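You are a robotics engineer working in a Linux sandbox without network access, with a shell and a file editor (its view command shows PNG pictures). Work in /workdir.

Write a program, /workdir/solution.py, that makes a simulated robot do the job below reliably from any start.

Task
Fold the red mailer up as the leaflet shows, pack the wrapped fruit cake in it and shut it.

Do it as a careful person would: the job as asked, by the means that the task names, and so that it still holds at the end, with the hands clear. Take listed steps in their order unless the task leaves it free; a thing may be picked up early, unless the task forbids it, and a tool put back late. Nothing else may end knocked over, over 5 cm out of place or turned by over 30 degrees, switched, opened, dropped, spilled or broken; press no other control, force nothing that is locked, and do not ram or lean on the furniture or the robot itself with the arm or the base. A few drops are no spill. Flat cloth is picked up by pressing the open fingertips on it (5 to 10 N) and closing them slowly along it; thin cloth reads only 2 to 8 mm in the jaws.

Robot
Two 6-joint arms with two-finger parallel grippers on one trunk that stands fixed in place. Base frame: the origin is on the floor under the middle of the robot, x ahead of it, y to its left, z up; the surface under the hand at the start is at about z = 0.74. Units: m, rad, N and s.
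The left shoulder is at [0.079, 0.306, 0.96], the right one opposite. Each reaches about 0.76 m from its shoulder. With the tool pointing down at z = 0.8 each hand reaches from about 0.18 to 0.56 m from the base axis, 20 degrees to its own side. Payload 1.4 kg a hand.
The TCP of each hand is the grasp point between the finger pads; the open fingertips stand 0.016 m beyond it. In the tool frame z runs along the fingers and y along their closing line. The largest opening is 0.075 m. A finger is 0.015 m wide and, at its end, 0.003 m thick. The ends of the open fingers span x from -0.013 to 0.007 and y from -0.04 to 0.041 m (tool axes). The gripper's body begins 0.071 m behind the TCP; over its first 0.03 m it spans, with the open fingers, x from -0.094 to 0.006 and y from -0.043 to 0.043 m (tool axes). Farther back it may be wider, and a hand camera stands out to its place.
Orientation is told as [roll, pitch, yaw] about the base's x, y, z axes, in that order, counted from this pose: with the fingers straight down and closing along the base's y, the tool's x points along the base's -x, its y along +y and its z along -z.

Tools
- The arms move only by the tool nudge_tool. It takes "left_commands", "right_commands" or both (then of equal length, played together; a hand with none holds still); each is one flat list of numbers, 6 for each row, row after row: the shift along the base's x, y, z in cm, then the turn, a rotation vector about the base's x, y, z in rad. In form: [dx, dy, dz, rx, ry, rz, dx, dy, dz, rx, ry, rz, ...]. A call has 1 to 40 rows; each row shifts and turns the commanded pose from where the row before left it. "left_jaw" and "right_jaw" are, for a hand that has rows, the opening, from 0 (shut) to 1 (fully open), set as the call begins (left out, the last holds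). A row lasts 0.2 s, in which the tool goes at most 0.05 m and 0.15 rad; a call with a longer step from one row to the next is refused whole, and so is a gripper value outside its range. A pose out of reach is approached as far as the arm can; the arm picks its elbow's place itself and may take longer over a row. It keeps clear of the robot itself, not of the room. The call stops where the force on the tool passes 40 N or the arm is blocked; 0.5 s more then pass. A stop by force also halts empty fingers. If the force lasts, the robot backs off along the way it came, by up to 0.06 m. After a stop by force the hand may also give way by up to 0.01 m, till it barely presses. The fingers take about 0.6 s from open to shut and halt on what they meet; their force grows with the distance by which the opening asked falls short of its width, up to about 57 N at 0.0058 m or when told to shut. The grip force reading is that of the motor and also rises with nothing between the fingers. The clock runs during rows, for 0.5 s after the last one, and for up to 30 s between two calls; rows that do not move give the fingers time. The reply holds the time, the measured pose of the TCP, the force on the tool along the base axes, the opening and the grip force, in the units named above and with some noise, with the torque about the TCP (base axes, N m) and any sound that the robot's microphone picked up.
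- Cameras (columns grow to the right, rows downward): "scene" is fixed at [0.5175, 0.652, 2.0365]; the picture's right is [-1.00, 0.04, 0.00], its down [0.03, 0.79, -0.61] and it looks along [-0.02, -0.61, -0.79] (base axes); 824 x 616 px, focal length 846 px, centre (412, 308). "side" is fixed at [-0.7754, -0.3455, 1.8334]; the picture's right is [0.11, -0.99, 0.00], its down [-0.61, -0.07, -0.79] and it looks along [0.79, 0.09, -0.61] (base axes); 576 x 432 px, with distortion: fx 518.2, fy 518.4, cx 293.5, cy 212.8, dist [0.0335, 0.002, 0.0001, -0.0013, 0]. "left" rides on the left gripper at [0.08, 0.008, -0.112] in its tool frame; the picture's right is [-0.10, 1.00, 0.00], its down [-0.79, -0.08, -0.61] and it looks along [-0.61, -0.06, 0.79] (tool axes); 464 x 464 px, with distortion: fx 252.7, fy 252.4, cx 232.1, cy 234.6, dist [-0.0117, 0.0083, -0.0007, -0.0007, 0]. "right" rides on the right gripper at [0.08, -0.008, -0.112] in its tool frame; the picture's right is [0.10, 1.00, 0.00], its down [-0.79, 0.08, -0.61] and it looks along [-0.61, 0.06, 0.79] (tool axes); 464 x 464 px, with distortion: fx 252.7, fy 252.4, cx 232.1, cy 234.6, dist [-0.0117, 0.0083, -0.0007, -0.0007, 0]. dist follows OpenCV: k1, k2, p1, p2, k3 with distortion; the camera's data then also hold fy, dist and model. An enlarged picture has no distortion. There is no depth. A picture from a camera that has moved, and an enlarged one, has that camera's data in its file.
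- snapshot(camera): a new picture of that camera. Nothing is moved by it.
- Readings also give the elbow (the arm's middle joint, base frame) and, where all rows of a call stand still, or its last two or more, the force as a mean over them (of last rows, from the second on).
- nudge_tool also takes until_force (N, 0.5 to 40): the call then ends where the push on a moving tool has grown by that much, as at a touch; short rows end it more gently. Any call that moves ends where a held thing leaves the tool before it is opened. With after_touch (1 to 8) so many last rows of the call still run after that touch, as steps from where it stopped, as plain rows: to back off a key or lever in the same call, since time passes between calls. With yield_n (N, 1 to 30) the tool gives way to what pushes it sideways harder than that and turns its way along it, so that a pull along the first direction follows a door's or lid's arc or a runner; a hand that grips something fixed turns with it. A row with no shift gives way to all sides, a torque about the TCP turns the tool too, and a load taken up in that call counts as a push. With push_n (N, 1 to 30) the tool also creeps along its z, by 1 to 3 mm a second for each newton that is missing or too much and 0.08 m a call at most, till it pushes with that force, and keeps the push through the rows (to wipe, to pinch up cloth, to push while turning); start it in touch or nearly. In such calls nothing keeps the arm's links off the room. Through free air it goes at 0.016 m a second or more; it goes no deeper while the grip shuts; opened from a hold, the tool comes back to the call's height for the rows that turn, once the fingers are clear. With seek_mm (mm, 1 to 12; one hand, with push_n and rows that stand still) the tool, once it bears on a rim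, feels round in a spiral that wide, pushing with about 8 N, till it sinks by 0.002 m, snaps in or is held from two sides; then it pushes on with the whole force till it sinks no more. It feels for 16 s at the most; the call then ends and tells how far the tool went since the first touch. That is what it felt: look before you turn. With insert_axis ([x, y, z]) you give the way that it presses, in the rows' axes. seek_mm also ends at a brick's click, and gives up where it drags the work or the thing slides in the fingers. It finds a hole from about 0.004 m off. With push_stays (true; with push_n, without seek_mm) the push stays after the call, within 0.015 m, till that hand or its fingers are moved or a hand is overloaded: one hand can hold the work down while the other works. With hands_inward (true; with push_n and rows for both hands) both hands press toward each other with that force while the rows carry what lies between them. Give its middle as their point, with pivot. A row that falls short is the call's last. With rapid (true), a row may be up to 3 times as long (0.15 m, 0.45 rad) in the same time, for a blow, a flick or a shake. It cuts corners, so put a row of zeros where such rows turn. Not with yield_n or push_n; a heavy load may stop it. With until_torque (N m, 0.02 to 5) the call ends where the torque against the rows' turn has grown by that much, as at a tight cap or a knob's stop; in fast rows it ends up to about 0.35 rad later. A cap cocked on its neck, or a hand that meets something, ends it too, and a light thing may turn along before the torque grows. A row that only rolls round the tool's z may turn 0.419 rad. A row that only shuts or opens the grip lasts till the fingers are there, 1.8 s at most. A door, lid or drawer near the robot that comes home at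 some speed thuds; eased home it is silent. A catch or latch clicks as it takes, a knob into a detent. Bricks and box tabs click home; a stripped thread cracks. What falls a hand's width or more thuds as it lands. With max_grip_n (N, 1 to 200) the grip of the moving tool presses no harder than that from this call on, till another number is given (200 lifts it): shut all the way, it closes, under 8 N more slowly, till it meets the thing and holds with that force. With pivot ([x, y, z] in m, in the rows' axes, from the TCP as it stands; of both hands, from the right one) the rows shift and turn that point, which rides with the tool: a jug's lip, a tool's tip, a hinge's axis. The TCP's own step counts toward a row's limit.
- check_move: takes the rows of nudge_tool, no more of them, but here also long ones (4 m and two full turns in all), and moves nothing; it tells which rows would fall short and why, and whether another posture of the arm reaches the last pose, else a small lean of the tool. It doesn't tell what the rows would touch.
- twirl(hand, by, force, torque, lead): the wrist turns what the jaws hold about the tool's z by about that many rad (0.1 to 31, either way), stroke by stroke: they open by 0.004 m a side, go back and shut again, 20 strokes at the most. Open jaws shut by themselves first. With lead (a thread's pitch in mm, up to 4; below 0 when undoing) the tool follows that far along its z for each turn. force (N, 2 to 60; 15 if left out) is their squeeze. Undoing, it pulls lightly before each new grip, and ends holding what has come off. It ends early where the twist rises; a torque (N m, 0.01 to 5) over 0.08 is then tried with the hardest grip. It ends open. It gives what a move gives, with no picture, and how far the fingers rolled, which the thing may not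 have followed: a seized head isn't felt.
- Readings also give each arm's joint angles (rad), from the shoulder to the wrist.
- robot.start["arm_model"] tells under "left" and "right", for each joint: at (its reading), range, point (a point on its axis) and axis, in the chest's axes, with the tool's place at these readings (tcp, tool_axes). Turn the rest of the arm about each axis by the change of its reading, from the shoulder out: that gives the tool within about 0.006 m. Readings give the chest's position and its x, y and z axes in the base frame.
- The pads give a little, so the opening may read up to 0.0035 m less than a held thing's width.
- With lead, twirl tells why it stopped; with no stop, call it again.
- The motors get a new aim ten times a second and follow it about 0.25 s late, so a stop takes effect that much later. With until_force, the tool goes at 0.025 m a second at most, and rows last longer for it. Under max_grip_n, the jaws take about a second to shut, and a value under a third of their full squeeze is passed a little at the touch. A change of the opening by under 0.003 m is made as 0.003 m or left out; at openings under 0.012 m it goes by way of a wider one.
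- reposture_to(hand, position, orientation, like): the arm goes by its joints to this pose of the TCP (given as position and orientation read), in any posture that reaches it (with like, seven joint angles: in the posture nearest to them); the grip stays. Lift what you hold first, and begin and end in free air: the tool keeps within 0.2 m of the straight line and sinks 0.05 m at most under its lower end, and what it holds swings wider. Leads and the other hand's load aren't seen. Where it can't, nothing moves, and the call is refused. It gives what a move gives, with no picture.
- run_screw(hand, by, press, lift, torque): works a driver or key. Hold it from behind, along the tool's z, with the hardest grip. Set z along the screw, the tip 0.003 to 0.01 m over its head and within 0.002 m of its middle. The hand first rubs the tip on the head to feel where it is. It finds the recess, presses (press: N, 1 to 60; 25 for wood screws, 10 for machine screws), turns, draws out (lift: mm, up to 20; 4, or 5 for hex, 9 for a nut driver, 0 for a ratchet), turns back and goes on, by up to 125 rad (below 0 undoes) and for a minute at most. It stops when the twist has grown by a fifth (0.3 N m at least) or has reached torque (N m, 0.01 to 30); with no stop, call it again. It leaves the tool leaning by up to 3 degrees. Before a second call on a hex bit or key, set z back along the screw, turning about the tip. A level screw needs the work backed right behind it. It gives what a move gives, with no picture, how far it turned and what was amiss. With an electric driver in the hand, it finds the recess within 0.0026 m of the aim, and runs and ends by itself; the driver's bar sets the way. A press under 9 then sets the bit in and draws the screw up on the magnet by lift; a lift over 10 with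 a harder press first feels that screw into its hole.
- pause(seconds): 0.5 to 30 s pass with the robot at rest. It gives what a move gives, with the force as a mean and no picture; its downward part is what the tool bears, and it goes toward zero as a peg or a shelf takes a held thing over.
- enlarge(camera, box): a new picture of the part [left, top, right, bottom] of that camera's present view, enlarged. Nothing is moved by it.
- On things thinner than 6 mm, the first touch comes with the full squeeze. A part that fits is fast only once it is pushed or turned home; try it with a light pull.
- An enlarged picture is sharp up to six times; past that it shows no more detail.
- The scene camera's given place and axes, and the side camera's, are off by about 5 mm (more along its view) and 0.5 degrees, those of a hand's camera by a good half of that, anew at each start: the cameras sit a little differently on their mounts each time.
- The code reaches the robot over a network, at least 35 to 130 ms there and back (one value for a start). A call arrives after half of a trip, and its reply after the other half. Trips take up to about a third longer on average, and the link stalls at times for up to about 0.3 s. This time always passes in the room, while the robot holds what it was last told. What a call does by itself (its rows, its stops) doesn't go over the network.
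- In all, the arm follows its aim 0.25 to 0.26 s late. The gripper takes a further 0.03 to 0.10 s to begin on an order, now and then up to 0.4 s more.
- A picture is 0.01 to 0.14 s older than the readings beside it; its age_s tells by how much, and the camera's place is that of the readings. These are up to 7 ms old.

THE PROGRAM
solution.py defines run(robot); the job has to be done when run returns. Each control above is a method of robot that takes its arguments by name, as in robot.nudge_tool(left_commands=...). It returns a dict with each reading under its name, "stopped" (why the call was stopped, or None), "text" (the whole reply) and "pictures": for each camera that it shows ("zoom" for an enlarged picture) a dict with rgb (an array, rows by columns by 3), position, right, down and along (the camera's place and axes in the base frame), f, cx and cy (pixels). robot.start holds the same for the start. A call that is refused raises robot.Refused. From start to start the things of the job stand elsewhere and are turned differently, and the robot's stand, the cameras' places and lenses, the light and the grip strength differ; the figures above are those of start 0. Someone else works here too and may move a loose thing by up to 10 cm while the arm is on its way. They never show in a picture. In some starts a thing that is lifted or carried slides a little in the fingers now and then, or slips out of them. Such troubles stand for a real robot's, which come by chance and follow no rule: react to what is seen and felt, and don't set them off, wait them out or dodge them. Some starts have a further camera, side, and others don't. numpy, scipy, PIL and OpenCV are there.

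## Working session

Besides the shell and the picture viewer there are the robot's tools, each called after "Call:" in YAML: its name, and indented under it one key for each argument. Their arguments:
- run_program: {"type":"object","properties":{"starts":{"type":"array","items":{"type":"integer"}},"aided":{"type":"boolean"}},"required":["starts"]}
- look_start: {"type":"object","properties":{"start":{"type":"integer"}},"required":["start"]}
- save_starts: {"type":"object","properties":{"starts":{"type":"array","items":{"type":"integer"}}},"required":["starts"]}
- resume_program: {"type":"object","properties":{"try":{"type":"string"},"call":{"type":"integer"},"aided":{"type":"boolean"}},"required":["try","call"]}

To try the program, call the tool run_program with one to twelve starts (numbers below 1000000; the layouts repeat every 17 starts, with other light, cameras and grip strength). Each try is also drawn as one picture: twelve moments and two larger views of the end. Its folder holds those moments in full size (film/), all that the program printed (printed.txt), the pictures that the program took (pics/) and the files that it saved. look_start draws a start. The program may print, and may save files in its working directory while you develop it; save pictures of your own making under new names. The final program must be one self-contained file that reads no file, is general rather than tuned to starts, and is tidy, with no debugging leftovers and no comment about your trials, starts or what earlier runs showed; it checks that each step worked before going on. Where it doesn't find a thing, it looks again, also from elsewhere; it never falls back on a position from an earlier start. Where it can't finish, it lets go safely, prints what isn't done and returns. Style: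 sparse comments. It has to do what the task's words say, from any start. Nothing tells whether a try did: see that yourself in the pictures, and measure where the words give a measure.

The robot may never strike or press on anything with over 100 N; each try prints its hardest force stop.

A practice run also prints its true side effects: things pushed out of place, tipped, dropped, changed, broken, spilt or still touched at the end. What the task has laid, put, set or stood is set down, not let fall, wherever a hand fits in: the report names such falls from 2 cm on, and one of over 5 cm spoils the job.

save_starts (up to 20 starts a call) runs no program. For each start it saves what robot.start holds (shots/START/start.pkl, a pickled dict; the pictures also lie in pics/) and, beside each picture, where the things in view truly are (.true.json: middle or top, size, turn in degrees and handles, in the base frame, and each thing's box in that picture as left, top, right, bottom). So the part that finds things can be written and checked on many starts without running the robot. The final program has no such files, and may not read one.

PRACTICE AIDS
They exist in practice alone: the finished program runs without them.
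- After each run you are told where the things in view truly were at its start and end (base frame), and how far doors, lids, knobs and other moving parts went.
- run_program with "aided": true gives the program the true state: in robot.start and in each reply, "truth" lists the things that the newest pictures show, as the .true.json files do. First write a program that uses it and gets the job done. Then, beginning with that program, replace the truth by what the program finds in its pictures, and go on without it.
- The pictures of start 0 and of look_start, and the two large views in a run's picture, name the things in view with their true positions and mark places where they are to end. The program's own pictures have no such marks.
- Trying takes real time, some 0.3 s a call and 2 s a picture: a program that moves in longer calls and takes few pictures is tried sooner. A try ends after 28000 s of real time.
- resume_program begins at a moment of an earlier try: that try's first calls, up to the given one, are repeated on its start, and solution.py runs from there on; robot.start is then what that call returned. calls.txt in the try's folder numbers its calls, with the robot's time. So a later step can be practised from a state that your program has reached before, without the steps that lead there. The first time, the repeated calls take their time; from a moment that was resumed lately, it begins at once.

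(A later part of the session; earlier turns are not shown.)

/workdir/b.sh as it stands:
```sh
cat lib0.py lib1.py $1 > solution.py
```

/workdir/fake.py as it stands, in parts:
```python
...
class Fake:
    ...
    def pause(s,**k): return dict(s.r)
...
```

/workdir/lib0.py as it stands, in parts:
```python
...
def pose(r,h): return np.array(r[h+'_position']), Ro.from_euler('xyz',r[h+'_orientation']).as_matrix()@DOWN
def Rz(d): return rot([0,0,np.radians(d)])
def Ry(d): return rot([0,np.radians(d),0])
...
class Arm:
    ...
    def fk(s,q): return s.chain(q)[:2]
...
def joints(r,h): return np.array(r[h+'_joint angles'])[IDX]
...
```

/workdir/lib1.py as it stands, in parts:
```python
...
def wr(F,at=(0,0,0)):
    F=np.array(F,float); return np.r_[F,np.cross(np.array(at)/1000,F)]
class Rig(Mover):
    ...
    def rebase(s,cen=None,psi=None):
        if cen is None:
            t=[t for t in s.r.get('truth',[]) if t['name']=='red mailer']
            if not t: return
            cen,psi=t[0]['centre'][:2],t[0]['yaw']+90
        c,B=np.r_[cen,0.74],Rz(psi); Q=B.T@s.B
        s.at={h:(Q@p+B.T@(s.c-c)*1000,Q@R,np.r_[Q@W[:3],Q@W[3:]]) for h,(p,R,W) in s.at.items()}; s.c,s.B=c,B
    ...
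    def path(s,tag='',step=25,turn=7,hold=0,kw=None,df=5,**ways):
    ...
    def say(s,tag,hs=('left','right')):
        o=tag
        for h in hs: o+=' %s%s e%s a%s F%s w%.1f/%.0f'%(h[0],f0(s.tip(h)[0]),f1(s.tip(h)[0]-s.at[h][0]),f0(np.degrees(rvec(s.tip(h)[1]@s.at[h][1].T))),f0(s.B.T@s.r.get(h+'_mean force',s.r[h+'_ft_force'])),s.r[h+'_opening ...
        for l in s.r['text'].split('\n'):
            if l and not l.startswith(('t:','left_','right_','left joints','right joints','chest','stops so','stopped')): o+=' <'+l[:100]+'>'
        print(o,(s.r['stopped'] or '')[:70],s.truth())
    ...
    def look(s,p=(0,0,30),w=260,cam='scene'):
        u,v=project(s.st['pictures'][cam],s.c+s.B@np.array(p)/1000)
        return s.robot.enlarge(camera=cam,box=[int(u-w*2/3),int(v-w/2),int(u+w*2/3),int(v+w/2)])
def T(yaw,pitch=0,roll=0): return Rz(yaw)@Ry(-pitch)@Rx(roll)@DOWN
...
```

Call:
run_program:
  starts: [2]
  aided: true

```text
start 2: the program ran to its end; ended at 70 s after 31 calls; force stops 2, the hardest at 40 N; side effects: none; picture: runs/023_start2/film.png
truly, at the start (base frame, m): red mailer middle [0.37, -0.065, 0.741], turned -117.0 degrees; wrapped fruit cake middle [0.632, 0.167, 0.759], turned 20.0 degrees; red mailer inside top [0.374, -0.066, 0.743], turned -117.0 degrees; red mailer left front ear middle [0.35, 0.095, 0.741], turned to -0.0 degrees (shut 90.0, open 0.0); red mailer right outer wall middle [0.306, -0.189, 0.741], turned to 0.0 degrees (shut 90.0, open 0.0); red mailer right front ear middle [0.228, -0.14, 0.741], turned to -0.0 degrees (shut 90.0, open 0.0); red mailer right wall top middle [0.29, -0.22, 0.741], turned to 0.0 degrees (shut 90.0, open 0.0); red mailer front wall middle [0.288, -0.022, 0.741],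 turned to 0.0 degrees (shut 90.0, open 0.0); red mailer right inner wall middle [0.275, -0.25, 0.741], turned to 0.0 degrees (shut 90.0, open 0.0); red mailer right back ear middle [0.391, -0.224, 0.741], turned to 0.0 degrees (shut 90.0, open 0.0); red mailer left outer wall middle [0.435, 0.06, 0.741], turned to 0.0 degrees (shut 90.0, open 0.0); red mailer left wall top middle [0.451, 0.091, 0.741], turned to 0.0 degrees (shut 90.0, open 0.0); red mailer back wall middle [0.453, -0.107, 0.741], turned to -0.0 degrees (shut 90.0, open 0.0); red mailer left inner wall middle [0.466, 0.121, 0.741], turned to 0.0 degrees (shut 90.0, open 0.0); red mailer right lid wing middle [0.48, -0.256, 0.741], turned to 0.0 degrees (shut 90.0, open 0.0); red mailer lid middle [0.534, -0.149, 0.741], turned to -0.0 degrees (shut 90.0, open 0.0)
truly, at the end (base frame, m): red mailer middle [0.386, -0.074, 0.742], turned -116.0 degrees; wrapped fruit cake middle [0.632, 0.167, 0.759], turned 20.0 degrees; red mailer inside top [0.389, -0.076, 0.743], turned -116.0 degrees; red mailer front wall middle [0.304, -0.033, 0.751], turned to 17.2 degrees (shut 90.0, open 0.0); red mailer right front ear middle [0.246, -0.153, 0.75], turned to 0.0 degrees (shut 90.0, open 0.0); red mailer right outer wall middle [0.324, -0.2, 0.742], turned to 0.3 degrees (shut 90.0, open 0.0); red mailer left front ear middle [0.363, 0.085, 0.75], turned to 0.0 degrees (shut 90.0, open 0.0); red mailer right wall top middle [0.308, -0.231, 0.742], turned to -0.1 degrees (shut 90.0, open 0.0); red mailer left outer wall middle [0.448, 0.051, 0.742], turned to 0.2 degrees (shut 90.0, open 0.0); red mailer back wall middle [0.469, -0.115, 0.742], turned to -0.0 degrees (shut 90.0, open 0.0); red mailer right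 inner wall middle [0.293, -0.261, 0.742], turned to -0.1 degrees (shut 90.0, open 0.0); red mailer right back ear middle [0.409, -0.233, 0.742], turned to 0.0 degrees (shut 90.0, open 0.0); red mailer left wall top middle [0.463, 0.083, 0.742], turned to -0.1 degrees (shut 90.0, open 0.0); red mailer left back ear middle [0.527, 0.004, 0.742], turned to 0.0 degrees (shut 90.0, open 0.0); red mailer left inner wall middle [0.479, 0.113, 0.742], turned to -0.0 degrees (shut 90.0, open 0.0); red mailer lid middle [0.551, -0.156, 0.742], turned to 0.0 degrees (shut 90.0, open 0.0)
truly, parts that move: red mailer left front ear turns from 90 (shut) to 0 (open) degrees: -0 at the start, -0 to -0 on the way, 0 at the end; red mailer right outer wall turns from 90 (shut) to 0 (open) degrees: 0 at the start, 0 to 0.7 on the way, 0.3 at the end; red mailer right front ear turns from 90 (shut) to 0 (open) degrees: -0 at the start, -0 to -0 on the way, 0 at the end; red mailer right wall top turns from 90 (shut) to 0 (open) degrees: 0 at the start, -0.1 to 0 on the way, -0.1 at the end; red mailer front wall turns from 90 (shut) to 0 (open) degrees: 0 at the start, 0 to 39 on the way, 17.2 at the end; red mailer right inner wall turns from 90 (shut) to 0 (open) degrees: 0 at the start, -0.1 to 0 on the way, -0.1 at the end; red mailer right back ear turns from 90 (shut) to 0 (open) degrees: 0 at the start, 0 to 0 on the way, 0 at the end; red mailer left outer wall turns from 90 (shut) to 0 (open) degrees: 0 at the start, 0 to 0.3 on the way, 0.2 at the end
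down r[-94 -26 -2] e[-1.0 -0.6 -2.3] a[0 1 0] F[1 2 23] w74.9/0  box[0 0 1] 0/0 
shut r[-92 -26 -2] e[-2.1 -0.7 -2.2] a[0 0 0] F[-1 2 23] w69.6/11  box[0 1 1] 0/0 
roll r[-84 -28 13] e[4.0 -3.1 -2.9] a[0 -1 1] F[1 2 25] w67.4/7  box[0 1 1] 0/0 fW=33 
open r[-89 -27 16] e[1.9 -2.5 -1.4] a[0 0 1] F[2 3 21] w74.2/0  box[0 1 1] 0/0 fW=12 
lift r[-89 -25 27] e[-0.1 0.0 -1.1] a[0 0 0] F[1 2 -1] w75.0/0  box[0 1 2] 0/0 fW=12 
down r[-95 -25 -2] e[-2.1 -0.3 -2.3] a[0 0 0] F[1 2 23] w74.9/0  box[0 0 1] 0/0 fW=12 
shut r[-91 -26 0] e[0.0 0.0 0.0] a[0 0 0] F[-3 3 28] w69.0/1 stopped in row 3 (right hand): the force on the tool passed its limit  box[-1 0 2] 0/0 fW=12 
roll r[-79 -30 21] e[2.1 -4.9 -3.4] a[0 0 1] F[3 2 24] w69.6/0  box[-1 0 1] 0/0 fW=12 
open r[-81 -29 23] e[2.2 -4.4 -3.2] a[0 0 1] F[5 2 19] w73.8/0  box[-1 0 1] 0/0 fW=12 
lift r[-84 -26 35] e[-2.2 -1.1 -3.0] a[0 1 0] F[0 0 0] w74.6/0  box[-2 -1 2] 0/0 fW=12 
down r[-95 -27 -3] e[-1.9 -2.2 -3.3] a[0 1 0] F[-1 1 26] w74.6/0  box[0 0 1] 0/0 fW=12 
shut r[-93 -26 0] e[0.0 0.0 0.0] a[0 0 0] F[1 2 8] w71.5/0 stopped in row 2 (right hand): the force on the tool passed its limit  box[0 0 2] 0/0 fW=12 
roll r[-83 -30 19] e[2.0 -5.4 -3.7] a[0 0 1] F[3 3 25] w70.4/0  box[0 0 1] 0/0 fW=12 
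open r[-84 -30 22] e[2.0 -4.7 -2.4] a[0 0 1] F[5 2 22] w73.9/0  box[0 0 1] 0/0 fW=12 
lift r[-85 -26 32] e[-1.6 -0.7 -2.7] a[0 1 0] F[-1 -1 0] w75.0/0  box[-1 0 2] 0/0 fW=12 
down r[-96 -28 -3] e[-3.4 -2.6 -2.7] a[0 1 0] F[-2 2 26] w75.0/0  box[0 0 1] 0/0 fW=12 
shut r[-90 -30 0] e[-19.2 -5.2 -0.9] a[-1 5 -1] F[-7 2 29] w67.5/14  box[0 0 1] 0/0 fW=14 
more r[-98 -28 3] e[-5.8 -2.8 1.7] a[-1 1 -1] F[-2 2 23] w46.7/29  box[3 0 2] 0/0 fW=15 
more r[-96 -29 4] e[-14.4 -3.7 2.9] a[-1 3 -1] F[-7 2 27] w45.6/33  box[3 0 2] 0/0 fW=18 
over r[-90 -30 16] e[-10.4 -4.5 5.9] a[-1 3 0] F[-1 2 25] w45.4/33  box[3 0 1] 0/0 fW=39 
back r[-96 -29 5] e[-14.8 -3.6 3.8] a[0 4 -1] F[-6 3 25] w45.4/32  box[3 0 1] 0/0 fW=18 
open r[-89 -29 9] e[-8.2 -4.3 4.4] a[-1 2 0] F[-5 2 15] w34.6/22  box[13 0 2] 0/0 fW=20 
up r[-80 -26 86] e[-4.5 -0.9 -3.6] a[0 1 0] F[0 0 0] w30.6/0  box[21 0 2] 1/0 fW=17
```

```bash
cd /workdir; cat > e9.py <<'E'
def run(robot):
    M=Rig(robot,[0.37,-0.065],-27)
    y=-25
    def PB(xa,za,w,tilt,P=0,share=1):
        d=Ry(tilt)@[-w/2-1.5,0,0]
        return (np.array([xa,y,za])+d,Ry(tilt)@T(90,0),wr((0,0,-P),-d*share))
    def G(tilt,r,side=0,P=0):
        return (np.array([-61.5,y,1.5])+Ry(tilt)@[-side,0,r],Ry(tilt)@T(90,0),wr((0,0,-P),Ry(tilt)@[0,0,-r]))
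    W=lambda:M.r['right_opening']*1000
    M.path(left=[((-220,380,230),T(10,0))]); M.path(right=[((-60,-120,170),T(70,0))],kw=dict(right_jaw=1))
    M.path(right=[PB(-55,40,75,-2)])
    for k,(top,t0) in enumerate(((30,-2),(46,1))):
        M.path('down',right=[PB(-54,9,75,t0),PB(-54,2,75,t0),PB(-54,2,75,t0,14,0.5+k/2)],step=3,hold=1)
        M.path('shut',right=[PB(-54,2,71,t0,14,0.5+k/2)],hold=6,kw=dict(right_jaw=0,max_grip_n=7.5))
        M.path('load',right=[PB(-54,1,W(),t0+1,24)])
        M.path('roll',right=[PB(-55,1,W(),t0+1,24),PB(-56,0,W(),top/2,25),PB(-56,-1,W(),top,25)],turn=3,hold=3,kw=dict(right_jaw=0,max_grip_n=9))
        M.path('open',right=[PB(-56,-1,75,top,12)],hold=2,kw=dict(right_jaw=1))
        M.path('lift',right=[PB(-55,3,75,top),PB(-54,10,75,top)],hold=1)
        M.path(right=[PB(-54,14,75,0)]); M.rebase()
    M.path(right=[G(-10,40,14),G(-25,35,14)],hold=1); M.path('in',right=[G(-25,22,14)],kw=dict(right_jaw=46/75),hold=2)
    M.look((-80,y,10),130)
    M.path('grip',right=[G(-25,22,0)],step=4,hold=4,kw=dict(right_jaw=0,max_grip_n=40))
    M.look((-80,y,10),130)
    for t in (0,22):
        M.path('over',right=[G(t,22,0,8)],hold=2)
    M.look((-80,y,10),130)
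    M.path('back',right=[G(0,22,0,8)],hold=2)
    M.path('open',right=[G(0,22)],hold=2,kw=dict(right_jaw=0.4))
E
sh b.sh e9.py; python3 fake.py | tail -1
```

```text
open r[-61 -25 24] e[0.0 0.0 0.0] a[0 0 0] F[0 0 -1] w30.0/0  
```

Call:
run_program:
  starts: [2]
  aided: true

```text
start 2: the program ran to its end; ended at 51 s after 27 calls; force stops 0; side effects: none; picture: runs/024_start2/film.png
truly, at the start (base frame, m): red mailer middle [0.37, -0.065, 0.741], turned -117.0 degrees; wrapped fruit cake middle [0.632, 0.167, 0.759], turned 20.0 degrees; red mailer inside top [0.374, -0.066, 0.743], turned -117.0 degrees; red mailer left front ear middle [0.35, 0.095, 0.741], turned to -0.0 degrees (shut 90.0, open 0.0); red mailer right outer wall middle [0.306, -0.189, 0.741], turned to 0.0 degrees (shut 90.0, open 0.0); red mailer right front ear middle [0.228, -0.14, 0.741], turned to -0.0 degrees (shut 90.0, open 0.0); red mailer right wall top middle [0.29, -0.22, 0.741], turned to 0.0 degrees (shut 90.0, open 0.0); red mailer front wall middle [0.288, -0.022, 0.741], turned to 0.0 degrees (shut 90.0, open 0.0); red mailer right inner wall middle [0.275, -0.25, 0.741], turned to 0.0 degrees (shut 90.0, open 0.0); red mailer right back ear middle [0.391, -0.224, 0.741], turned to 0.0 degrees (shut 90.0, open 0.0); red mailer left outer wall middle [0.435, 0.06, 0.741], turned to 0.0 degrees (shut 90.0, open 0.0); red mailer left wall top middle [0.451, 0.091, 0.741], turned to 0.0 degrees (shut 90.0, open 0.0); red mailer back wall middle [0.453, -0.107, 0.741], turned to -0.0 degrees (shut 90.0, open 0.0); red mailer left inner wall middle [0.466, 0.121, 0.741], turned to 0.0 degrees (shut 90.0, open 0.0); red mailer right lid wing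 middle [0.48, -0.256, 0.741], turned to 0.0 degrees (shut 90.0, open 0.0); red mailer lid middle [0.534, -0.149, 0.741], turned to -0.0 degrees (shut 90.0, open 0.0)
truly, at the end (base frame, m): red mailer middle [0.407, -0.083, 0.742], turned -116.0 degrees; wrapped fruit cake middle [0.632, 0.167, 0.759], turned 20.0 degrees; red mailer inside top [0.411, -0.085, 0.743], turned -116.0 degrees; red mailer front wall middle [0.326, -0.043, 0.752], turned to 19.2 degrees (shut 90.0, open 0.0); red mailer right front ear middle [0.268, -0.162, 0.751], turned to 0.0 degrees (shut 90.0, open 0.0); red mailer right outer wall middle [0.345, -0.208, 0.742], turned to 0.1 degrees (shut 90.0, open 0.0); red mailer left front ear middle [0.386, 0.076, 0.751], turned to 0.0 degrees (shut 90.0, open 0.0); red mailer right wall top middle [0.33, -0.24, 0.742], turned to -0.0 degrees (shut 90.0, open 0.0); red mailer left outer wall middle [0.47, 0.042, 0.742], turned to 0.0 degrees (shut 90.0, open 0.0); red mailer back wall middle [0.491, -0.124, 0.742], turned to -0.2 degrees (shut 90.0, open 0.0); red mailer right inner wall middle [0.314, -0.27, 0.742], turned to -0.1 degrees (shut 90.0, open 0.0); red mailer right back ear middle [0.431, -0.242, 0.742], turned to 0.0 degrees (shut 90.0, open 0.0); red mailer left wall top middle [0.485, 0.074, 0.742], turned to -0.0 degrees (shut 90.0, open 0.0); red mailer left back ear middle [0.548, -0.005, 0.742], turned to 0.1 degrees (shut 90.0, open 0.0); red mailer left inner wall middle [0.5, 0.104, 0.742], turned to -0.0 degrees (shut 90.0, open 0.0); red mailer lid middle [0.573, -0.165, 0.742], turned to 0.1 degrees (shut 90.0, open 0.0)
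truly, parts that move: red mailer left front ear turns from 90 (shut) to 0 (open) degrees: -0 at the start, -0 to -0 on the way, 0 at the end; red mailer right outer wall turns from 90 (shut) to 0 (open) degrees: 0 at the start, 0 to 0.5 on the way, 0.1 at the end; red mailer right front ear turns from 90 (shut) to 0 (open) degrees: -0 at the start, -0 to -0 on the way, 0 at the end; red mailer right wall top turns from 90 (shut) to 0 (open) degrees: 0 at the start, 0 to 0 on the way, -0 at the end; red mailer front wall turns from 90 (shut) to 0 (open) degrees: 0 at the start, 0 to 56.8 on the way, 19.2 at the end; red mailer right inner wall turns from 90 (shut) to 0 (open) degrees: 0 at the start, -0.1 to 0 on the way, -0.1 at the end; red mailer right back ear turns from 90 (shut) to 0 (open) degrees: 0 at the start, 0 to 0 on the way, 0 at the end; red mailer left outer wall turns from 90 (shut) to 0 (open) degrees: 0 at the start, 0 to 0.3 on the way, 0 at the end
down r[-94 -25 -1] e[-1.1 0.1 -1.7] a[0 0 0] F[0 1 13] w75.0/0  box[0 0 1] 0/0 
shut r[-93 -25 -1] e[-1.6 -0.0 -1.8] a[0 0 0] F[-1 0 12] w68.6/8  box[-1 0 1] 0/0 
load r[-93 -25 -2] e[-3.2 -0.4 -2.0] a[0 1 0] F[-2 0 22] w68.6/9  box[-1 0 1] 0/0 fW=1 
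roll r[-85 -28 14] e[1.8 -3.1 -2.9] a[0 -1 1] F[0 1 23] w65.3/6  box[-1 0 1] 0/0 fW=35 
open r[-91 -27 19] e[-1.1 -2.0 0.2] a[0 0 0] F[2 2 12] w74.6/0  box[-1 0 1] 0/0 fW=12 
lift r[-89 -24 29] e[-1.2 0.6 -1.0] a[0 0 0] F[0 0 0] w75.0/0  box[0 1 2] 0/0 fW=12 
down r[-95 -23 1] e[-1.6 1.5 -1.7] a[0 1 0] F[0 2 13] w75.0/0  box[0 0 1] 0/0 fW=12 
shut r[-93 -24 1] e[-1.8 1.4 -2.0] a[0 0 0] F[0 2 12] w67.0/6  box[-1 0 1] 0/0 fW=12 
load r[-92 -24 1] e[-3.5 0.5 -1.7] a[0 1 0] F[-2 0 22] w67.0/6  box[-1 0 1] 0/0 fW=14 
roll r[-79 -29 18] e[0.9 -4.1 -5.9] a[0 -1 1] F[-1 1 18] w58.2/12  box[2 1 1] 0/0 fW=57 
open r[-85 -28 26] e[-2.2 -3.1 -0.8] a[0 1 1] F[1 1 8] w74.4/0  box[2 0 2] 0/0 fW=25 
lift r[-82 -24 37] e[-1.1 1.0 -1.1] a[0 0 0] F[1 1 0] w75.0/0  box[3 1 2] 0/0 fW=25 
in r[-83 -25 15] e[0.4 0.3 -1.0] a[0 0 0] F[0 -1 1] w57.0/0  box[2 0 1] 0/0 fW=24 
grip r[-64 -25 27] e[6.4 0.4 5.7] a[0 -3 0] F[-2 0 5] w7.7/36  box[42 0 1] 0/0 fW=35 
over r[-65 -25 19] e[0.0 0.0 0.0] a[0 0 0] F[-2 0 4] w0.0/43 stopped in row 6 (right hand): the held thing left the tool; the comma box[55 1 2] 1/0 fW=16 
over r[-48 -24 16] e[5.8 1.2 -6.4] a[0 -2 1] F[-1 -2 1] w0.0/43  box[58 1 2] 1/0 fW=19 
back r[-62 -24 20] e[-0.3 0.7 -3.9] a[0 0 0] F[1 1 0] w0.0/43  box[51 0 2] 1/0 fW=19 
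open r[-62 -26 23] e[-0.4 -1.3 -0.8] a[0 0 0] F[0 0 0] w30.1/0  box[39 -1 2] 1/0 fW=19
```

```bash
cd /workdir; python3 - <<'E'
s=open('e9.py').read()
s=s.replace("""        M.path('open',right=[PB(-56,-1,75,top,12)],hold=2,kw=dict(right_jaw=1))
        M.path('lift',right=[PB(-55,3,75,top),PB(-54,10,75,top)],hold=1)
""","""        top-=20
        M.path('ease',right=[PB(-56,0,W(),top,20)],turn=4)
        M.path('open',right=[PB(-56,0,75,top,12)],hold=2,kw=dict(right_jaw=1))
        M.path('lift',right=[PB(-55,3,75,top),PB(-54,10,75,top)],hold=1)
""").replace("((30,-2),(46,1))","((32,-2),(46,1),(40,1))")
s=s.replace("M.path('load',right=[PB(-54,1,W(),t0+1,24)])","M.path(right=[PB(-54,1,W(),t0+1,24)])").replace("M.path('down',","M.path(")
s=s.replace("M.path('shut',right=[PB(-54,2,71,","M.path('shut',right=[PB(-54,2,(71,70,64)[k],")
s=s.replace("M.path(right=[G(-10,40,14),G(-25,35,14)],hold=1); M.path('in',right=[G(-25,22,14)],kw=dict(right_jaw=46/75),hold=2)","M.path('in',right=[G(-10,24,14),G(-20,22,10)],hold=2)").replace("G(-25,22,0)","G(-20,22,0)")
open('e9.py','w').write(s)
E
sh b.sh e9.py; python3 fake.py | tail -1
```

```text
open r[-61 -25 24] e[0.0 0.0 0.0] a[0 0 0] F[0 0 -1] w30.0/0  
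```

Call:
run_program:
  starts: [2]
  aided: true

```text
start 2: the program ran to its end; ended at 67 s after 36 calls; force stops 0; side effects: none; picture: runs/025_start2/film.png
truly, at the start (base frame, m): red mailer middle [0.37, -0.065, 0.741], turned -117.0 degrees; wrapped fruit cake middle [0.632, 0.167, 0.759], turned 20.0 degrees; red mailer inside top [0.374, -0.066, 0.743], turned -117.0 degrees; red mailer left front ear middle [0.35, 0.095, 0.741], turned to -0.0 degrees (shut 90.0, open 0.0); red mailer right outer wall middle [0.306, -0.189, 0.741], turned to 0.0 degrees (shut 90.0, open 0.0); red mailer right front ear middle [0.228, -0.14, 0.741], turned to -0.0 degrees (shut 90.0, open 0.0); red mailer right wall top middle [0.29, -0.22, 0.741], turned to 0.0 degrees (shut 90.0, open 0.0); red mailer front wall middle [0.288, -0.022, 0.741], turned to 0.0 degrees (shut 90.0, open 0.0); red mailer right inner wall middle [0.275, -0.25, 0.741], turned to 0.0 degrees (shut 90.0, open 0.0); red mailer right back ear middle [0.391, -0.224, 0.741], turned to 0.0 degrees (shut 90.0, open 0.0); red mailer left outer wall middle [0.435, 0.06, 0.741], turned to 0.0 degrees (shut 90.0, open 0.0); red mailer left wall top middle [0.451, 0.091, 0.741], turned to 0.0 degrees (shut 90.0, open 0.0); red mailer back wall middle [0.453, -0.107, 0.741], turned to -0.0 degrees (shut 90.0, open 0.0); red mailer left inner wall middle [0.466, 0.121, 0.741], turned to 0.0 degrees (shut 90.0, open 0.0); red mailer right lid wing middle [0.48, -0.256, 0.741], turned to 0.0 degrees (shut 90.0, open 0.0); red mailer lid middle [0.534, -0.149, 0.741], turned to -0.0 degrees (shut 90.0, open 0.0)
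truly, at the end (base frame, m): red mailer middle [0.404, -0.08, 0.742], turned -117.0 degrees; wrapped fruit cake middle [0.632, 0.167, 0.759], turned 20.0 degrees; red mailer inside top [0.407, -0.082, 0.743], turned -117.0 degrees; red mailer front wall middle [0.328, -0.042, 0.763], turned to 42.7 degrees (shut 90.0, open 0.0); red mailer right front ear middle [0.269, -0.16, 0.762], turned to 0.0 degrees (shut 90.0, open 0.0); red mailer right outer wall middle [0.34, -0.205, 0.742], turned to 0.1 degrees (shut 90.0, open 0.0); red mailer left front ear middle [0.389, 0.076, 0.762], turned to 0.0 degrees (shut 90.0, open 0.0); red mailer right wall top middle [0.324, -0.236, 0.742], turned to -0.0 degrees (shut 90.0, open 0.0); red mailer back wall middle [0.487, -0.123, 0.742], turned to -0.0 degrees (shut 90.0, open 0.0); red mailer left outer wall middle [0.467, 0.044, 0.742], turned to 0.0 degrees (shut 90.0, open 0.0); red mailer right inner wall middle [0.309, -0.266, 0.742], turned to -0.0 degrees (shut 90.0, open 0.0); red mailer right back ear middle [0.425, -0.24, 0.742], turned to 0.1 degrees (shut 90.0, open 0.0); red mailer left wall top middle [0.483, 0.075, 0.742], turned to 0.0 degrees (shut 90.0, open 0.0); red mailer left back ear middle [0.546, -0.004, 0.742], turned to 0.1 degrees (shut 90.0, open 0.0); red mailer left inner wall middle [0.499, 0.106, 0.742], turned to -0.0 degrees (shut 90.0, open 0.0); red mailer lid middle [0.568, -0.164, 0.742], turned to 0.0 degrees (shut 90.0, open 0.0)
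truly, parts that move: red mailer left front ear turns from 90 (shut) to 0 (open) degrees: -0 at the start, -0 to -0 on the way, 0 at the end; red mailer right outer wall turns from 90 (shut) to 0 (open) degrees: 0 at the start, 0 to 0.2 on the way, 0.1 at the end; red mailer right front ear turns from 90 (shut) to 0 (open) degrees: -0 at the start, -0 to -0 on the way, 0 at the end; red mailer right wall top turns from 90 (shut) to 0 (open) degrees: 0 at the start, 0 to 0 on the way, -0 at the end; red mailer front wall turns from 90 (shut) to 0 (open) degrees: 0 at the start, 0 to 86 on the way, 42.7 at the end; red mailer right inner wall turns from 90 (shut) to 0 (open) degrees: 0 at the start, 0 to 0 on the way, -0 at the end; red mailer right back ear turns from 90 (shut) to 0 (open) degrees: 0 at the start, 0 to 0.1 on the way, 0.1 at the end; red mailer left outer wall turns from 90 (shut) to 0 (open) degrees: 0 at the start, 0 to 0.1 on the way, 0 at the end
shut r[-93 -25 -1] e[-1.8 0.2 -1.7] a[0 0 0] F[-2 0 12] w68.3/9  box[-1 0 1] 0/0 
roll r[-85 -28 15] e[1.5 -3.2 -3.3] a[-1 -1 1] F[0 1 21] w62.7/7  box[0 1 1] 0/0 fW=35 
ease r[-92 -26 7] e[-4.0 -0.9 -0.3] a[0 1 0] F[0 3 22] w63.4/11  box[0 1 2] 0/0 fW=16 
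open r[-98 -26 8] e[-3.7 -0.7 0.1] a[0 1 0] F[0 1 16] w74.7/0  box[0 1 2] 0/0 fW=15 
lift r[-95 -25 17] e[-2.6 0.4 -1.4] a[0 1 0] F[0 0 0] w75.0/0  box[0 0 2] 0/0 fW=15 
shut r[-92 -25 0] e[-1.2 -0.1 -2.2] a[0 0 0] F[-1 1 14] w67.0/7  box[0 1 1] 0/0 fW=15 
roll r[-80 -30 18] e[0.5 -5.4 -6.0] a[0 -1 2] F[-1 -1 18] w57.9/9  box[1 0 1] 0/0 fW=60 
ease r[-87 -28 13] e[-3.7 -3.0 -0.6] a[0 1 0] F[2 3 20] w57.9/9  box[1 0 1] 0/0 fW=42 
open r[-95 -29 17] e[-4.3 -4.2 -0.1] a[-1 1 0] F[0 2 10] w74.6/0  box[1 0 2] 0/0 fW=27 
lift r[-91 -25 26] e[-1.7 0.2 -1.4] a[0 1 0] F[0 0 0] w74.9/0  box[1 0 2] 0/0 fW=27 
shut r[-92 -25 1] e[-4.0 0.4 -1.3] a[0 1 0] F[0 1 14] w58.1/5  box[0 1 2] 0/0 fW=28 
roll r[-80 -29 15] e[-0.8 -4.4 -3.7] a[-1 0 1] F[-1 1 20] w53.4/8  box[0 0 1] 0/0 fW=67 
ease r[-87 -27 10] e[-4.5 -2.0 -0.0] a[-1 1 0] F[0 3 20] w53.4/9  box[0 0 1] 0/0 fW=49 
open r[-96 -26 14] e[-3.5 -1.3 0.3] a[0 1 0] F[0 1 11] w74.6/0  box[0 0 2] 0/0 fW=33 
lift r[-93 -25 22] e[-2.6 -0.0 -1.4] a[0 1 0] F[0 1 0] w75.0/0  box[0 0 2] 0/0 fW=33 
in r[-79 -25 19] e[-0.9 0.1 0.3] a[0 0 0] F[0 -1 1] w75.0/0  box[0 0 2] 0/0 fW=33 
grip r[-68 -25 24] e[1.4 0.2 1.9] a[0 -1 0] F[0 1 1] w13.1/24  box[33 1 1] 0/0 fW=38 
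over r[-50 -29 34] e[11.1 -4.1 10.4] a[-2 -4 0] F[-2 0 29] w8.2/33  box[34 2 1] 0/0 fW=66 
over r[-39 -31 34] e[14.3 -6.5 11.6] a[-2 -5 1] F[7 2 39] w8.6/35  box[33 1 1] 0/0 fW=86 
back r[-51 -30 32] e[10.9 -5.3 8.4] a[-2 -4 0] F[-1 2 30] w8.2/33  box[33 1 2] 0/0 fW=66 
open r[-61 -26 22] e[0.1 -1.3 -1.0] a[0 0 0] F[0 0 0] w30.1/0  box[36 2 2] 0/0 fW=43
```

```bash
cd /workdir; cat > mom.py <<'E'
from lib0 import *
import sys
for run in sys.argv[1:]:
    L=pickle.load(open(f'runs/{run}_start2/log.pkl','rb')); print(run)
    for cmd,r,hold in L:
        T={t['name']:t for t in r.get('truth',[])}
        if 'red mailer front wall' not in T: continue
        w=T['red mailer front wall']; F=np.array(r.get('right_mean force',r['right_ft_force'])); tq=np.array(r['right_torque']); p,R=pose(r,'right')
        if np.linalg.norm(F)<4: continue
        B=Rz(-27); piv=np.array(w['pivot'])+B@[4,-25,0]/1000
        # the reading's TCP is off the true one by the joint offsets; use true tip
        A=Arm(pickle.load(open('shots/2/start.pkl','rb')),'right'); pt,Rt=A.fk(joints(r,'right')+np.radians([-0.6,1.2,-1.5,2.2,1.4,-1.4]))
        print('  th %.0f  M %.2f  Fz %.0f w %.0f t %.1f'%(w['now'],-(B.T@(tq+np.cross(pt-piv,F)))[1],F[2],r['right_opening']*1000,r['t']))
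E
python3 mom.py 021 025
```

```text
021
  th 0  M -0.00  Fz 7 w 75 t 9.9
  th 1  M -0.02  Fz 10 w 64 t 12.4
  th 3  M -0.05  Fz 21 w 61 t 13.9
  th 8  M 0.11  Fz 20 w 61 t 15.7
  th 12  M 0.21  Fz 19 w 60 t 17.3
  th 18  M 0.22  Fz 17 w 60 t 19.4
  th 23  M 0.24  Fz 16 w 60 t 21.4
  th 31  M 0.26  Fz 13 w 59 t 23.7
  th 39  M 0.23  Fz 13 w 59 t 25.9
  th 17  M -0.07  Fz 11 w 43 t 28.3
  th 17  M -0.03  Fz 5 w 75 t 30.4
025
  th 0  M 0.02  Fz 13 w 75 t 11.1
  th 0  M 0.01  Fz 12 w 68 t 13.1
  th 1  M 0.09  Fz 24 w 68 t 14.1
  th 35  M 0.27  Fz 21 w 63 t 17.9
  th 16  M -0.05  Fz 22 w 63 t 19.6
  th 15  M -0.04  Fz 16 w 75 t 21.0
  th 15  M -0.01  Fz 15 w 75 t 26.0
  th 15  M 0.13  Fz 14 w 67 t 28.0
  th 16  M 0.08  Fz 24 w 67 t 29.1
  th 60  M 0.22  Fz 18 w 58 t 33.8
  th 42  M -0.06  Fz 20 w 58 t 35.6
  th 27  M -0.08  Fz 10 w 75 t 37.0
  th 27  M 0.04  Fz 12 w 75 t 42.4
  th 28  M 0.04  Fz 14 w 58 t 44.5
  th 29  M 0.06  Fz 25 w 58 t 45.5
  th 67  M 0.24  Fz 20 w 53 t 49.5
  th 49  M -0.00  Fz 20 w 53 t 51.3
  th 33  M -0.02  Fz 11 w 75 t 52.8
  th 66  M 0.11  Fz 29 w 8 t 61.5
  th 86  M 0.04  Fz 39 w 9 t 63.3
  th 66  M -0.10  Fz 30 w 8 t 65.3
```

```bash
cd /workdir
python3 - <<'E'
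import pickle,base64,zlib
s=pickle.load(open('shots/2/start.pkl','rb'))
d={k:s[k] for k in ('arm_model','chest position')}; d['pictures']={c:{k:(v.tolist() if hasattr(v,'tolist') else v) for k,v in p.items() if k!='rgb'} for c,p in s['pictures'].items()}
open('st2.py','w').write('ST2=%r\nfor c in ST2["pictures"].values():\n    for k in ("position","right","down","along"): c[k]=np.array(c[k])\n'%d)
E
echo 'cat lib0.py st2.py lib1.py $1 > solution.py' > b.sh
cat > e10.py <<'E'
def ang(M,n): return ([t['now'] for t in M.r['truth'] if t['name']=='red mailer '+n]+[45])[0]
def run(robot):
    M=Rig(robot,[0.404,-0.08],-27,ST2); y=-25
    def G(tilt,r,side=0,P=0):
        return (np.array([-61.5,y,1.5])+Ry(tilt)@[-side,0,r],Ry(tilt)@T(90,0),wr((0,0,-P),Ry(tilt)@[0,0,-r]))
    M.path('up',right=[G(0,75)],kw=dict(right_jaw=30/75)); M.rebase()
    for top,hold in ((0,0),(0,10),(22,0),(42,0),(58,0)):
        t=max(-38,ang(M,'front wall')-90)
        M.path(right=[G(t,75,5)]); M.path(right=[G(t,18,4)],hold=1)
        M.path(right=[G(t,18)],hold=5,kw=dict(right_jaw=0,max_grip_n=40))
        M.path('over',right=[G(t,18,0,6),G((t+top)/2,18,0,6),G(top,18,0,6)],hold=2)
        if hold: robot.pause(seconds=hold)
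        b=top-45
        M.path('back',right=[G((b+top)/2,18,0,5),G(max(b,-38),18,0,3)],hold=2)
        M.path(right=[G(max(b,-38),18)],kw=dict(right_jaw=30/75),hold=2); M.path('rest',right=[G(max(b,-38),75)]); M.rebase()
    robot.pause(seconds=20); M.path('later',right=[(None,None)])
E
sh b.sh e10.py; tail -3 runs/025_start2/calls.txt
```

```text
34 63.4 s enlarge
35 65.3 s nudge_tool
36 66.7 s nudge_tool
```

Call:
resume_program:
  try: "025_start2"
  call: 36
  aided: true

```text
start 2: the program crashed; ended at 122 s after 26 calls; force stops 0; side effects: cake box front is still touched; picture: runs/026_start2/film.png
truly, at the start (base frame, m): red mailer middle [0.37, -0.065, 0.741], turned -117.0 degrees; wrapped fruit cake middle [0.632, 0.167, 0.759], turned 20.0 degrees; red mailer inside top [0.374, -0.066, 0.743], turned -117.0 degrees; red mailer left front ear middle [0.35, 0.095, 0.741], turned to -0.0 degrees (shut 90.0, open 0.0); red mailer right outer wall middle [0.306, -0.189, 0.741], turned to 0.0 degrees (shut 90.0, open 0.0); red mailer right front ear middle [0.228, -0.14, 0.741], turned to -0.0 degrees (shut 90.0, open 0.0); red mailer right wall top middle [0.29, -0.22, 0.741], turned to 0.0 degrees (shut 90.0, open 0.0); red mailer front wall middle [0.288, -0.022, 0.741], turned to 0.0 degrees (shut 90.0, open 0.0); red mailer right inner wall middle [0.275, -0.25, 0.741], turned to 0.0 degrees (shut 90.0, open 0.0); red mailer right back ear middle [0.391, -0.224, 0.741], turned to 0.0 degrees (shut 90.0, open 0.0); red mailer left outer wall middle [0.435, 0.06, 0.741], turned to 0.0 degrees (shut 90.0, open 0.0); red mailer left wall top middle [0.451, 0.091, 0.741], turned to 0.0 degrees (shut 90.0, open 0.0);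 red mailer back wall middle [0.453, -0.107, 0.741], turned to -0.0 degrees (shut 90.0, open 0.0); red mailer left inner wall middle [0.466, 0.121, 0.741], turned to 0.0 degrees (shut 90.0, open 0.0); red mailer right lid wing middle [0.48, -0.256, 0.741], turned to 0.0 degrees (shut 90.0, open 0.0); red mailer lid middle [0.534, -0.149, 0.741], turned to -0.0 degrees (shut 90.0, open 0.0)
truly, at the end (base frame, m): red mailer middle [0.421, -0.084, 0.742], turned -114.0 degrees; wrapped fruit cake middle [0.632, 0.167, 0.759], turned 20.0 degrees; red mailer inside top [0.425, -0.085, 0.743], turned -114.0 degrees; red mailer front wall middle [0.349, -0.052, 0.768], turned to 57.5 degrees (shut 90.0, open 0.0); red mailer right front ear middle [0.296, -0.173, 0.767], turned to 0.0 degrees (shut 90.0, open 0.0); red mailer right outer wall middle [0.364, -0.212, 0.742], turned to 0.0 degrees (shut 90.0, open 0.0); red mailer left front ear middle [0.404, 0.069, 0.767], turned to -0.0 degrees (shut 90.0, open 0.0); red mailer right wall top middle [0.35, -0.243, 0.742], turned to -0.0 degrees (shut 90.0, open 0.0); red mailer back wall middle [0.506, -0.121, 0.742], turned to 0.1 degrees (shut 90.0, open 0.0); red mailer left outer wall middle [0.478, 0.044, 0.742], turned to 0.1 degrees (shut 90.0, open 0.0); red mailer right inner wall middle [0.336, -0.275, 0.742], turned to -0.0 degrees (shut 90.0, open 0.0); red mailer right back ear middle [0.451, -0.242, 0.742], turned to 0.1 degrees (shut 90.0, open 0.0); red mailer left wall top middle [0.492, 0.076, 0.742], turned to -0.0 degrees (shut 90.0, open 0.0); red mailer left back ear middle [0.558, 0.0, 0.742], turned to 0.1 degrees (shut 90.0, open 0.0); red mailer left inner wall middle [0.506, 0.108, 0.742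], turned to -0.0 degrees (shut 90.0, open 0.0); red mailer lid middle [0.589, -0.158, 0.742], turned to 0.0 degrees (shut 90.0, open 0.0)
truly, parts that move: red mailer left front ear turns from 90 (shut) to 0 (open) degrees: -0 at the start, -0 to -0 on the way, -0 at the end; red mailer right outer wall turns from 90 (shut) to 0 (open) degrees: 0 at the start, 0 to 0.2 on the way, 0 at the end; red mailer right front ear turns from 90 (shut) to 0 (open) degrees: -0 at the start, -0 to -0 on the way, 0 at the end; red mailer right wall top turns from 90 (shut) to 0 (open) degrees: 0 at the start, 0 to 0 on the way, -0 at the end; red mailer front wall turns from 90 (shut) to 0 (open) degrees: 0 at the start, 0 to 110.8 on the way, 57.5 at the end; red mailer right inner wall turns from 90 (shut) to 0 (open) degrees: 0 at the start, 0 to 0 on the way, -0 at the end; red mailer right back ear turns from 90 (shut) to 0 (open) degrees: 0 at the start, 0 to 0.1 on the way, 0.1 at the end; red mailer left outer wall turns from 90 (shut) to 0 (open) degrees: 0 at the start, 0 to 0.1 on the way, 0.1 at the end
up r[-61 -23 76] e[0.8 2.4 -0.3] a[0 0 0] F[-1 -1 0] w30.1/0  box[11 2 2] 0/0 fW=43 
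over r[-60 -23 19] e[1.5 1.9 -0.6] a[0 0 0] F[0 -1 4] w2.2/34  box[2 0 1] 0/0 fW=89 
back r[-73 -25 16] e[-0.9 0.5 0.0] a[0 1 0] F[-1 0 4] w2.2/35  box[1 0 1] 1/0 fW=52 
rest r[-107 -23 60] e[0.2 1.5 -0.9] a[0 0 0] F[1 0 0] w30.2/0  box[1 0 2] 1/0 fW=46 
over r[-60 -24 20] e[2.0 0.8 0.2] a[0 0 0] F[0 -1 4] w2.2/35  box[3 1 1] 0/0 fW=89 
back r[-73 -25 16] e[-0.7 0.3 0.7] a[0 1 0] F[-1 1 5] w2.2/34  box[2 1 2] 1/0 fW=52 
rest r[-107 -25 60] e[0.7 -0.2 -0.6] a[0 1 0] F[0 1 -1] w30.2/0  box[2 1 2] 1/0 fW=51 
over r[-52 -23 16] e[3.1 1.6 -2.6] a[0 0 0] F[-1 -2 3] w2.2/35  box[4 4 1] 0/0 fW=111 
back r[-68 -23 18] e[0.2 2.0 -0.3] a[0 0 1] F[-1 2 3] w2.2/35  box[1 2 1] 1/0 fW=67 
rest r[-90 -24 70] e[0.6 1.0 -0.7] a[0 0 0] F[0 1 -1] w30.2/0  box[1 2 2] 1/0 fW=57 
IK right [-49. -25.  15.] 0.0115 [ 0.44  1.32  0.78  1.54  1.04 -0.86]
Traceback (most recent call last):
  File "solution.py", line 140, in run
    M.path('over',right=[G(t,18,0,6),G((t+top)/2,18,0,6),G(top,18,0,6)],hold=2)
    ~~~~~~^^^^^^^^^^^^^^^^^^^^^^^^^^^^^^^^^^^^^^^^^^^^^^^^^^^^^^^^^^^^^^^^^^^^^
  File "solution.py", line 98, in path
    (a,A),q=s.tocmd(h,p0+(p-p0)*k/n,rot(v*k/n)@R0,W0+(W-W0)*k/n,q)
            ~~~~~~~^^^^^^^^^^^^^^^^^^^^^^^^^^^^^^^^^^^^^^^^^^^^^^^
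  File "solution.py", line 87, in tocmd
    if e>0.002: print('IK',h,np.round(p),round(e,4),np.round(q,2)); raise RuntimeError('ik')
                                                                    ^^^^^^^^^^^^^^^^^^^^^^^^
RuntimeError: ik
```

```bash
cd /workdir; cat > e10.py <<'E'
def ang(M,n): return ([t['now'] for t in M.r['truth'] if t['name']=='red mailer '+n]+[45])[0]
def run(robot):
    M=Rig(robot,[0.404,-0.08],-27,ST2); y=-25
    def G(tilt,r,side=0,P=0,t2=None):
        return (np.array([-61.5,y,1.5])+Ry(tilt)@[-side,0,r],Ry(tilt if t2 is None else t2)@T(90,0),wr((0,0,-P),Ry(tilt)@[0,0,-r]*int(t2 is None)))
    M.path('up',right=[G(0,75)],kw=dict(right_jaw=30/75)); M.rebase()
    for top,hold in ((0,0),(0,1),(0,3),(26,0)):
        t=max(-38,ang(M,'front wall')-90); r=18 if top==0 else 42
        M.path(right=[G(t,75,5)]); M.path(right=[G(t,r,4)],hold=1)
        M.path(right=[G(t,r)],hold=5,kw=dict(right_jaw=0,max_grip_n=40))
        M.path(right=[G(t,r,0,5),G((t+top)/2,r,0,5),G(top,r,0,5)],hold=2)
        for i in range(hold): robot.pause(seconds=30)
        if top: break
        b=-35
        M.path(right=[G((b+top)/2,18,0,5),G(b,18,0,3)],hold=2)
        M.path(right=[G(b,18)],kw=dict(right_jaw=30/75),hold=2); M.path('rest after %d'%hold,right=[G(b,75)]); M.rebase()
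        if hold==3:
            robot.pause(seconds=30); M.path('30 s later',right=[(None,None)])
    M.say('gripped',['right'])
    def Bt(a,phi,w,P=0): return (np.array([-61.5,y,1.5])+Ry(a-90)@[-1.5,0,44]+Ry(phi)@[w/2,0,0],Ry(phi)@T(90,0),wr((0,0,-P),Ry(phi)@[-w/2,0,0]))
    M.path('fork',right=[Bt(125,26,12,3)],kw=dict(right_jaw=12/75))
    M.path('fork',right=[Bt(140,20,20,4)],kw=dict(right_jaw=20/75))
    M.path('fork',right=[Bt(155,8,28,4)],kw=dict(right_jaw=28/75))
    M.path('flat',right=[Bt(176,-8,28,5)],step=5,hold=2); M.look((-40,y,10),130)
    M.path('up',right=[Bt(150,-8,28),Bt(120,-8,28),Bt(95,-8,28),Bt(75,-8,28)]); M.path('rest',right=[G(0,80)])
    robot.pause(seconds=30); M.path('30 s later',right=[(None,None)])
    robot.pause(seconds=30); robot.pause(seconds=30);M.path('90 s later',right=[(None,None)])
E
sh b.sh e10.py
```

```text
(no output)
```

Call:
resume_program:
  try: "025_start2"
  call: 36
  aided: true

```text
start 2: the program ran to its end; ended at 367 s after 44 calls; force stops 0; side effects: none; picture: runs/027_start2/film.png
truly, at the start (base frame, m): red mailer middle [0.37, -0.065, 0.741], turned -117.0 degrees; wrapped fruit cake middle [0.632, 0.167, 0.759], turned 20.0 degrees; red mailer inside top [0.374, -0.066, 0.743], turned -117.0 degrees; red mailer left front ear middle [0.35, 0.095, 0.741], turned to -0.0 degrees (shut 90.0, open 0.0); red mailer right outer wall middle [0.306, -0.189, 0.741], turned to 0.0 degrees (shut 90.0, open 0.0); red mailer right front ear middle [0.228, -0.14, 0.741], turned to -0.0 degrees (shut 90.0, open 0.0); red mailer right wall top middle [0.29, -0.22, 0.741], turned to 0.0 degrees (shut 90.0, open 0.0); red mailer front wall middle [0.288, -0.022, 0.741], turned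 to 0.0 degrees (shut 90.0, open 0.0); red mailer right inner wall middle [0.275, -0.25, 0.741], turned to 0.0 degrees (shut 90.0, open 0.0); red mailer right back ear middle [0.391, -0.224, 0.741], turned to 0.0 degrees (shut 90.0, open 0.0); red mailer left outer wall middle [0.435, 0.06, 0.741], turned to 0.0 degrees (shut 90.0, open 0.0); red mailer left wall top middle [0.451, 0.091, 0.741], turned to 0.0 degrees (shut 90.0, open 0.0); red mailer back wall middle [0.453, -0.107, 0.741], turned to -0.0 degrees (shut 90.0, open 0.0); red mailer left inner wall middle [0.466, 0.121, 0.741], turned to 0.0 degrees (shut 90.0, open 0.0); red mailer right lid wing middle [0.48, -0.256, 0.741], turned to 0.0 degrees (shut 90.0, open 0.0); red mailer lid middle [0.534, -0.149, 0.741], turned to -0.0 degrees (shut 90.0, open 0.0)
truly, at the end (base frame, m): red mailer middle [0.475, -0.104, 0.742], turned -106.0 degrees; wrapped fruit cake middle [0.641, 0.17, 0.759], turned 23.0 degrees; red mailer inside top [0.479, -0.105, 0.743], turned -106.0 degrees; red mailer front wall middle [0.397, -0.082, 0.766], turned to 51.2 degrees (shut 90.0, open 0.0); red mailer right front ear middle [0.362, -0.209, 0.765], turned to 0.0 degrees (shut 90.0, open 0.0); red mailer left front ear middle [0.433, 0.045, 0.765], turned to -0.0 degrees (shut 90.0, open 0.0); red mailer right outer wall middle [0.437, -0.239, 0.742], turned to 0.0 degrees (shut 90.0, open 0.0); red mailer left outer wall middle [0.513, 0.031, 0.742], turned to 0.2 degrees (shut 90.0, open 0.0); red mailer right wall top middle [0.427, -0.272, 0.742], turned to 0.0 degrees (shut 90.0, open 0.0); red mailer back wall middle [0.565, -0.129, 0.741], turned to 0.0 degrees (shut 90.0, open 0.0); red mailer left wall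 top middle [0.522, 0.065, 0.742], turned to 0.2 degrees (shut 90.0, open 0.0); red mailer right inner wall middle [0.418, -0.305, 0.742], turned to 0.0 degrees (shut 90.0, open 0.0); red mailer right back ear middle [0.527, -0.256, 0.742], turned to 0.1 degrees (shut 90.0, open 0.0); red mailer left inner wall middle [0.532, 0.098, 0.742], turned to 0.1 degrees (shut 90.0, open 0.0); red mailer left back ear middle [0.599, -0.001, 0.742], turned to 0.4 degrees (shut 90.0, open 0.0); red mailer lid middle [0.652, -0.154, 0.742], turned to 0.0 degrees (shut 90.0, open 0.0)
truly, parts that move: red mailer left front ear turns from 90 (shut) to 0 (open) degrees: -0 at the start, -0 to -0 on the way, -0 at the end; red mailer right outer wall turns from 90 (shut) to 0 (open) degrees: 0 at the start, 0 to 0.1 on the way, 0 at the end; red mailer right front ear turns from 90 (shut) to 0 (open) degrees: -0 at the start, -0 to -0 on the way, 0 at the end; red mailer right wall top turns from 90 (shut) to 0 (open) degrees: 0 at the start, 0 to 0 on the way, 0 at the end; red mailer front wall turns from 90 (shut) to 0 (open) degrees: 0 at the start, 0 to 114.1 on the way, 51.2 at the end; red mailer right inner wall turns from 90 (shut) to 0 (open) degrees: 0 at the start, 0 to 0 on the way, 0 at the end; red mailer right back ear turns from 90 (shut) to 0 (open) degrees: 0 at the start, 0 to 0.1 on the way, 0.1 at the end; red mailer left outer wall turns from 90 (shut) to 0 (open) degrees: 0 at the start, 0 to 0.5 on the way, 0.2 at the end
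up r[-61 -23 76] e[0.8 2.4 -0.3] a[0 0 0] F[-1 -1 0] w30.1/0  box[11 2 2] 0/0 fW=43 
rest after 0 r[-104 -23 63] e[0.4 1.8 0.3] a[0 0 0] F[0 0 1] w30.2/0  box[1 0 2] 1/0 fW=46 
rest after 1 r[-105 -24 62] e[-0.1 0.5 -0.5] a[0 1 0] F[-1 1 -1] w30.2/0  box[0 1 2] 0/0 fW=51 
rest after 3 r[-104 -24 61] e[0.6 0.7 -1.5] a[0 1 0] F[1 0 -2] w30.2/0  box[0 0 2] 1/0 fW=52 
30 s later r[-105 -21 63] e[0.4 1.9 -0.3] a[0 1 1] F[0 0 0] w30.2/0  box[0 0 2] 0/0 fW=52 
gripped r[-39 -24 37] e[4.5 0.7 -2.3] a[0 -1 1] F[-1 -2 2] w2.7/34  box[6 5 2] 1/0 fW=114 
fork r[-34 -27 37] e[-1.5 -1.6 0.9] a[0 0 0] F[-1 0 2] w11.4/1  box[24 3 1] 3/0 fW=98 
fork r[-28 -28 31] e[-9.1 -2.7 3.1] a[0 3 0] F[0 1 5] w20.6/2  box[37 3 1] 6/0 fW=84 
fork r[-29 -30 27] e[-20.6 -4.6 7.7] a[-1 6 -1] F[-3 1 10] w28.2/4  box[37 3 1] 6/0 fW=74 
flat r[-25 -35 14] e[-21.1 -10.3 6.3] a[-2 5 1] F[-8 -1 19] w29.4/11  box[58 6 2] 9/0 fW=46 
up r[-33 -26 43] e[0.0 0.0 0.0] a[0 0 0] F[1 1 0] w27.5/0 stopped in row 3 (right hand): the held thing left the tool; the comma box[61 5 2] 9/0 fW=51 
rest r[-62 -26 80] e[-0.0 -0.9 -1.2] a[0 0 0] F[0 1 0] w27.5/0  box[61 5 2] 9/0 fW=51 
30 s later r[-61 -25 81] e[0.4 -0.1 -0.8] a[0 0 0] F[0 0 0] w27.5/0  box[61 5 2] 9/0 fW=51 
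90 s later r[-62 -26 81] e[-0.2 -0.6 -0.5] a[0 0 0] F[0 0 0] w27.5/0  box[61 5 2] 9/0 fW=51
```

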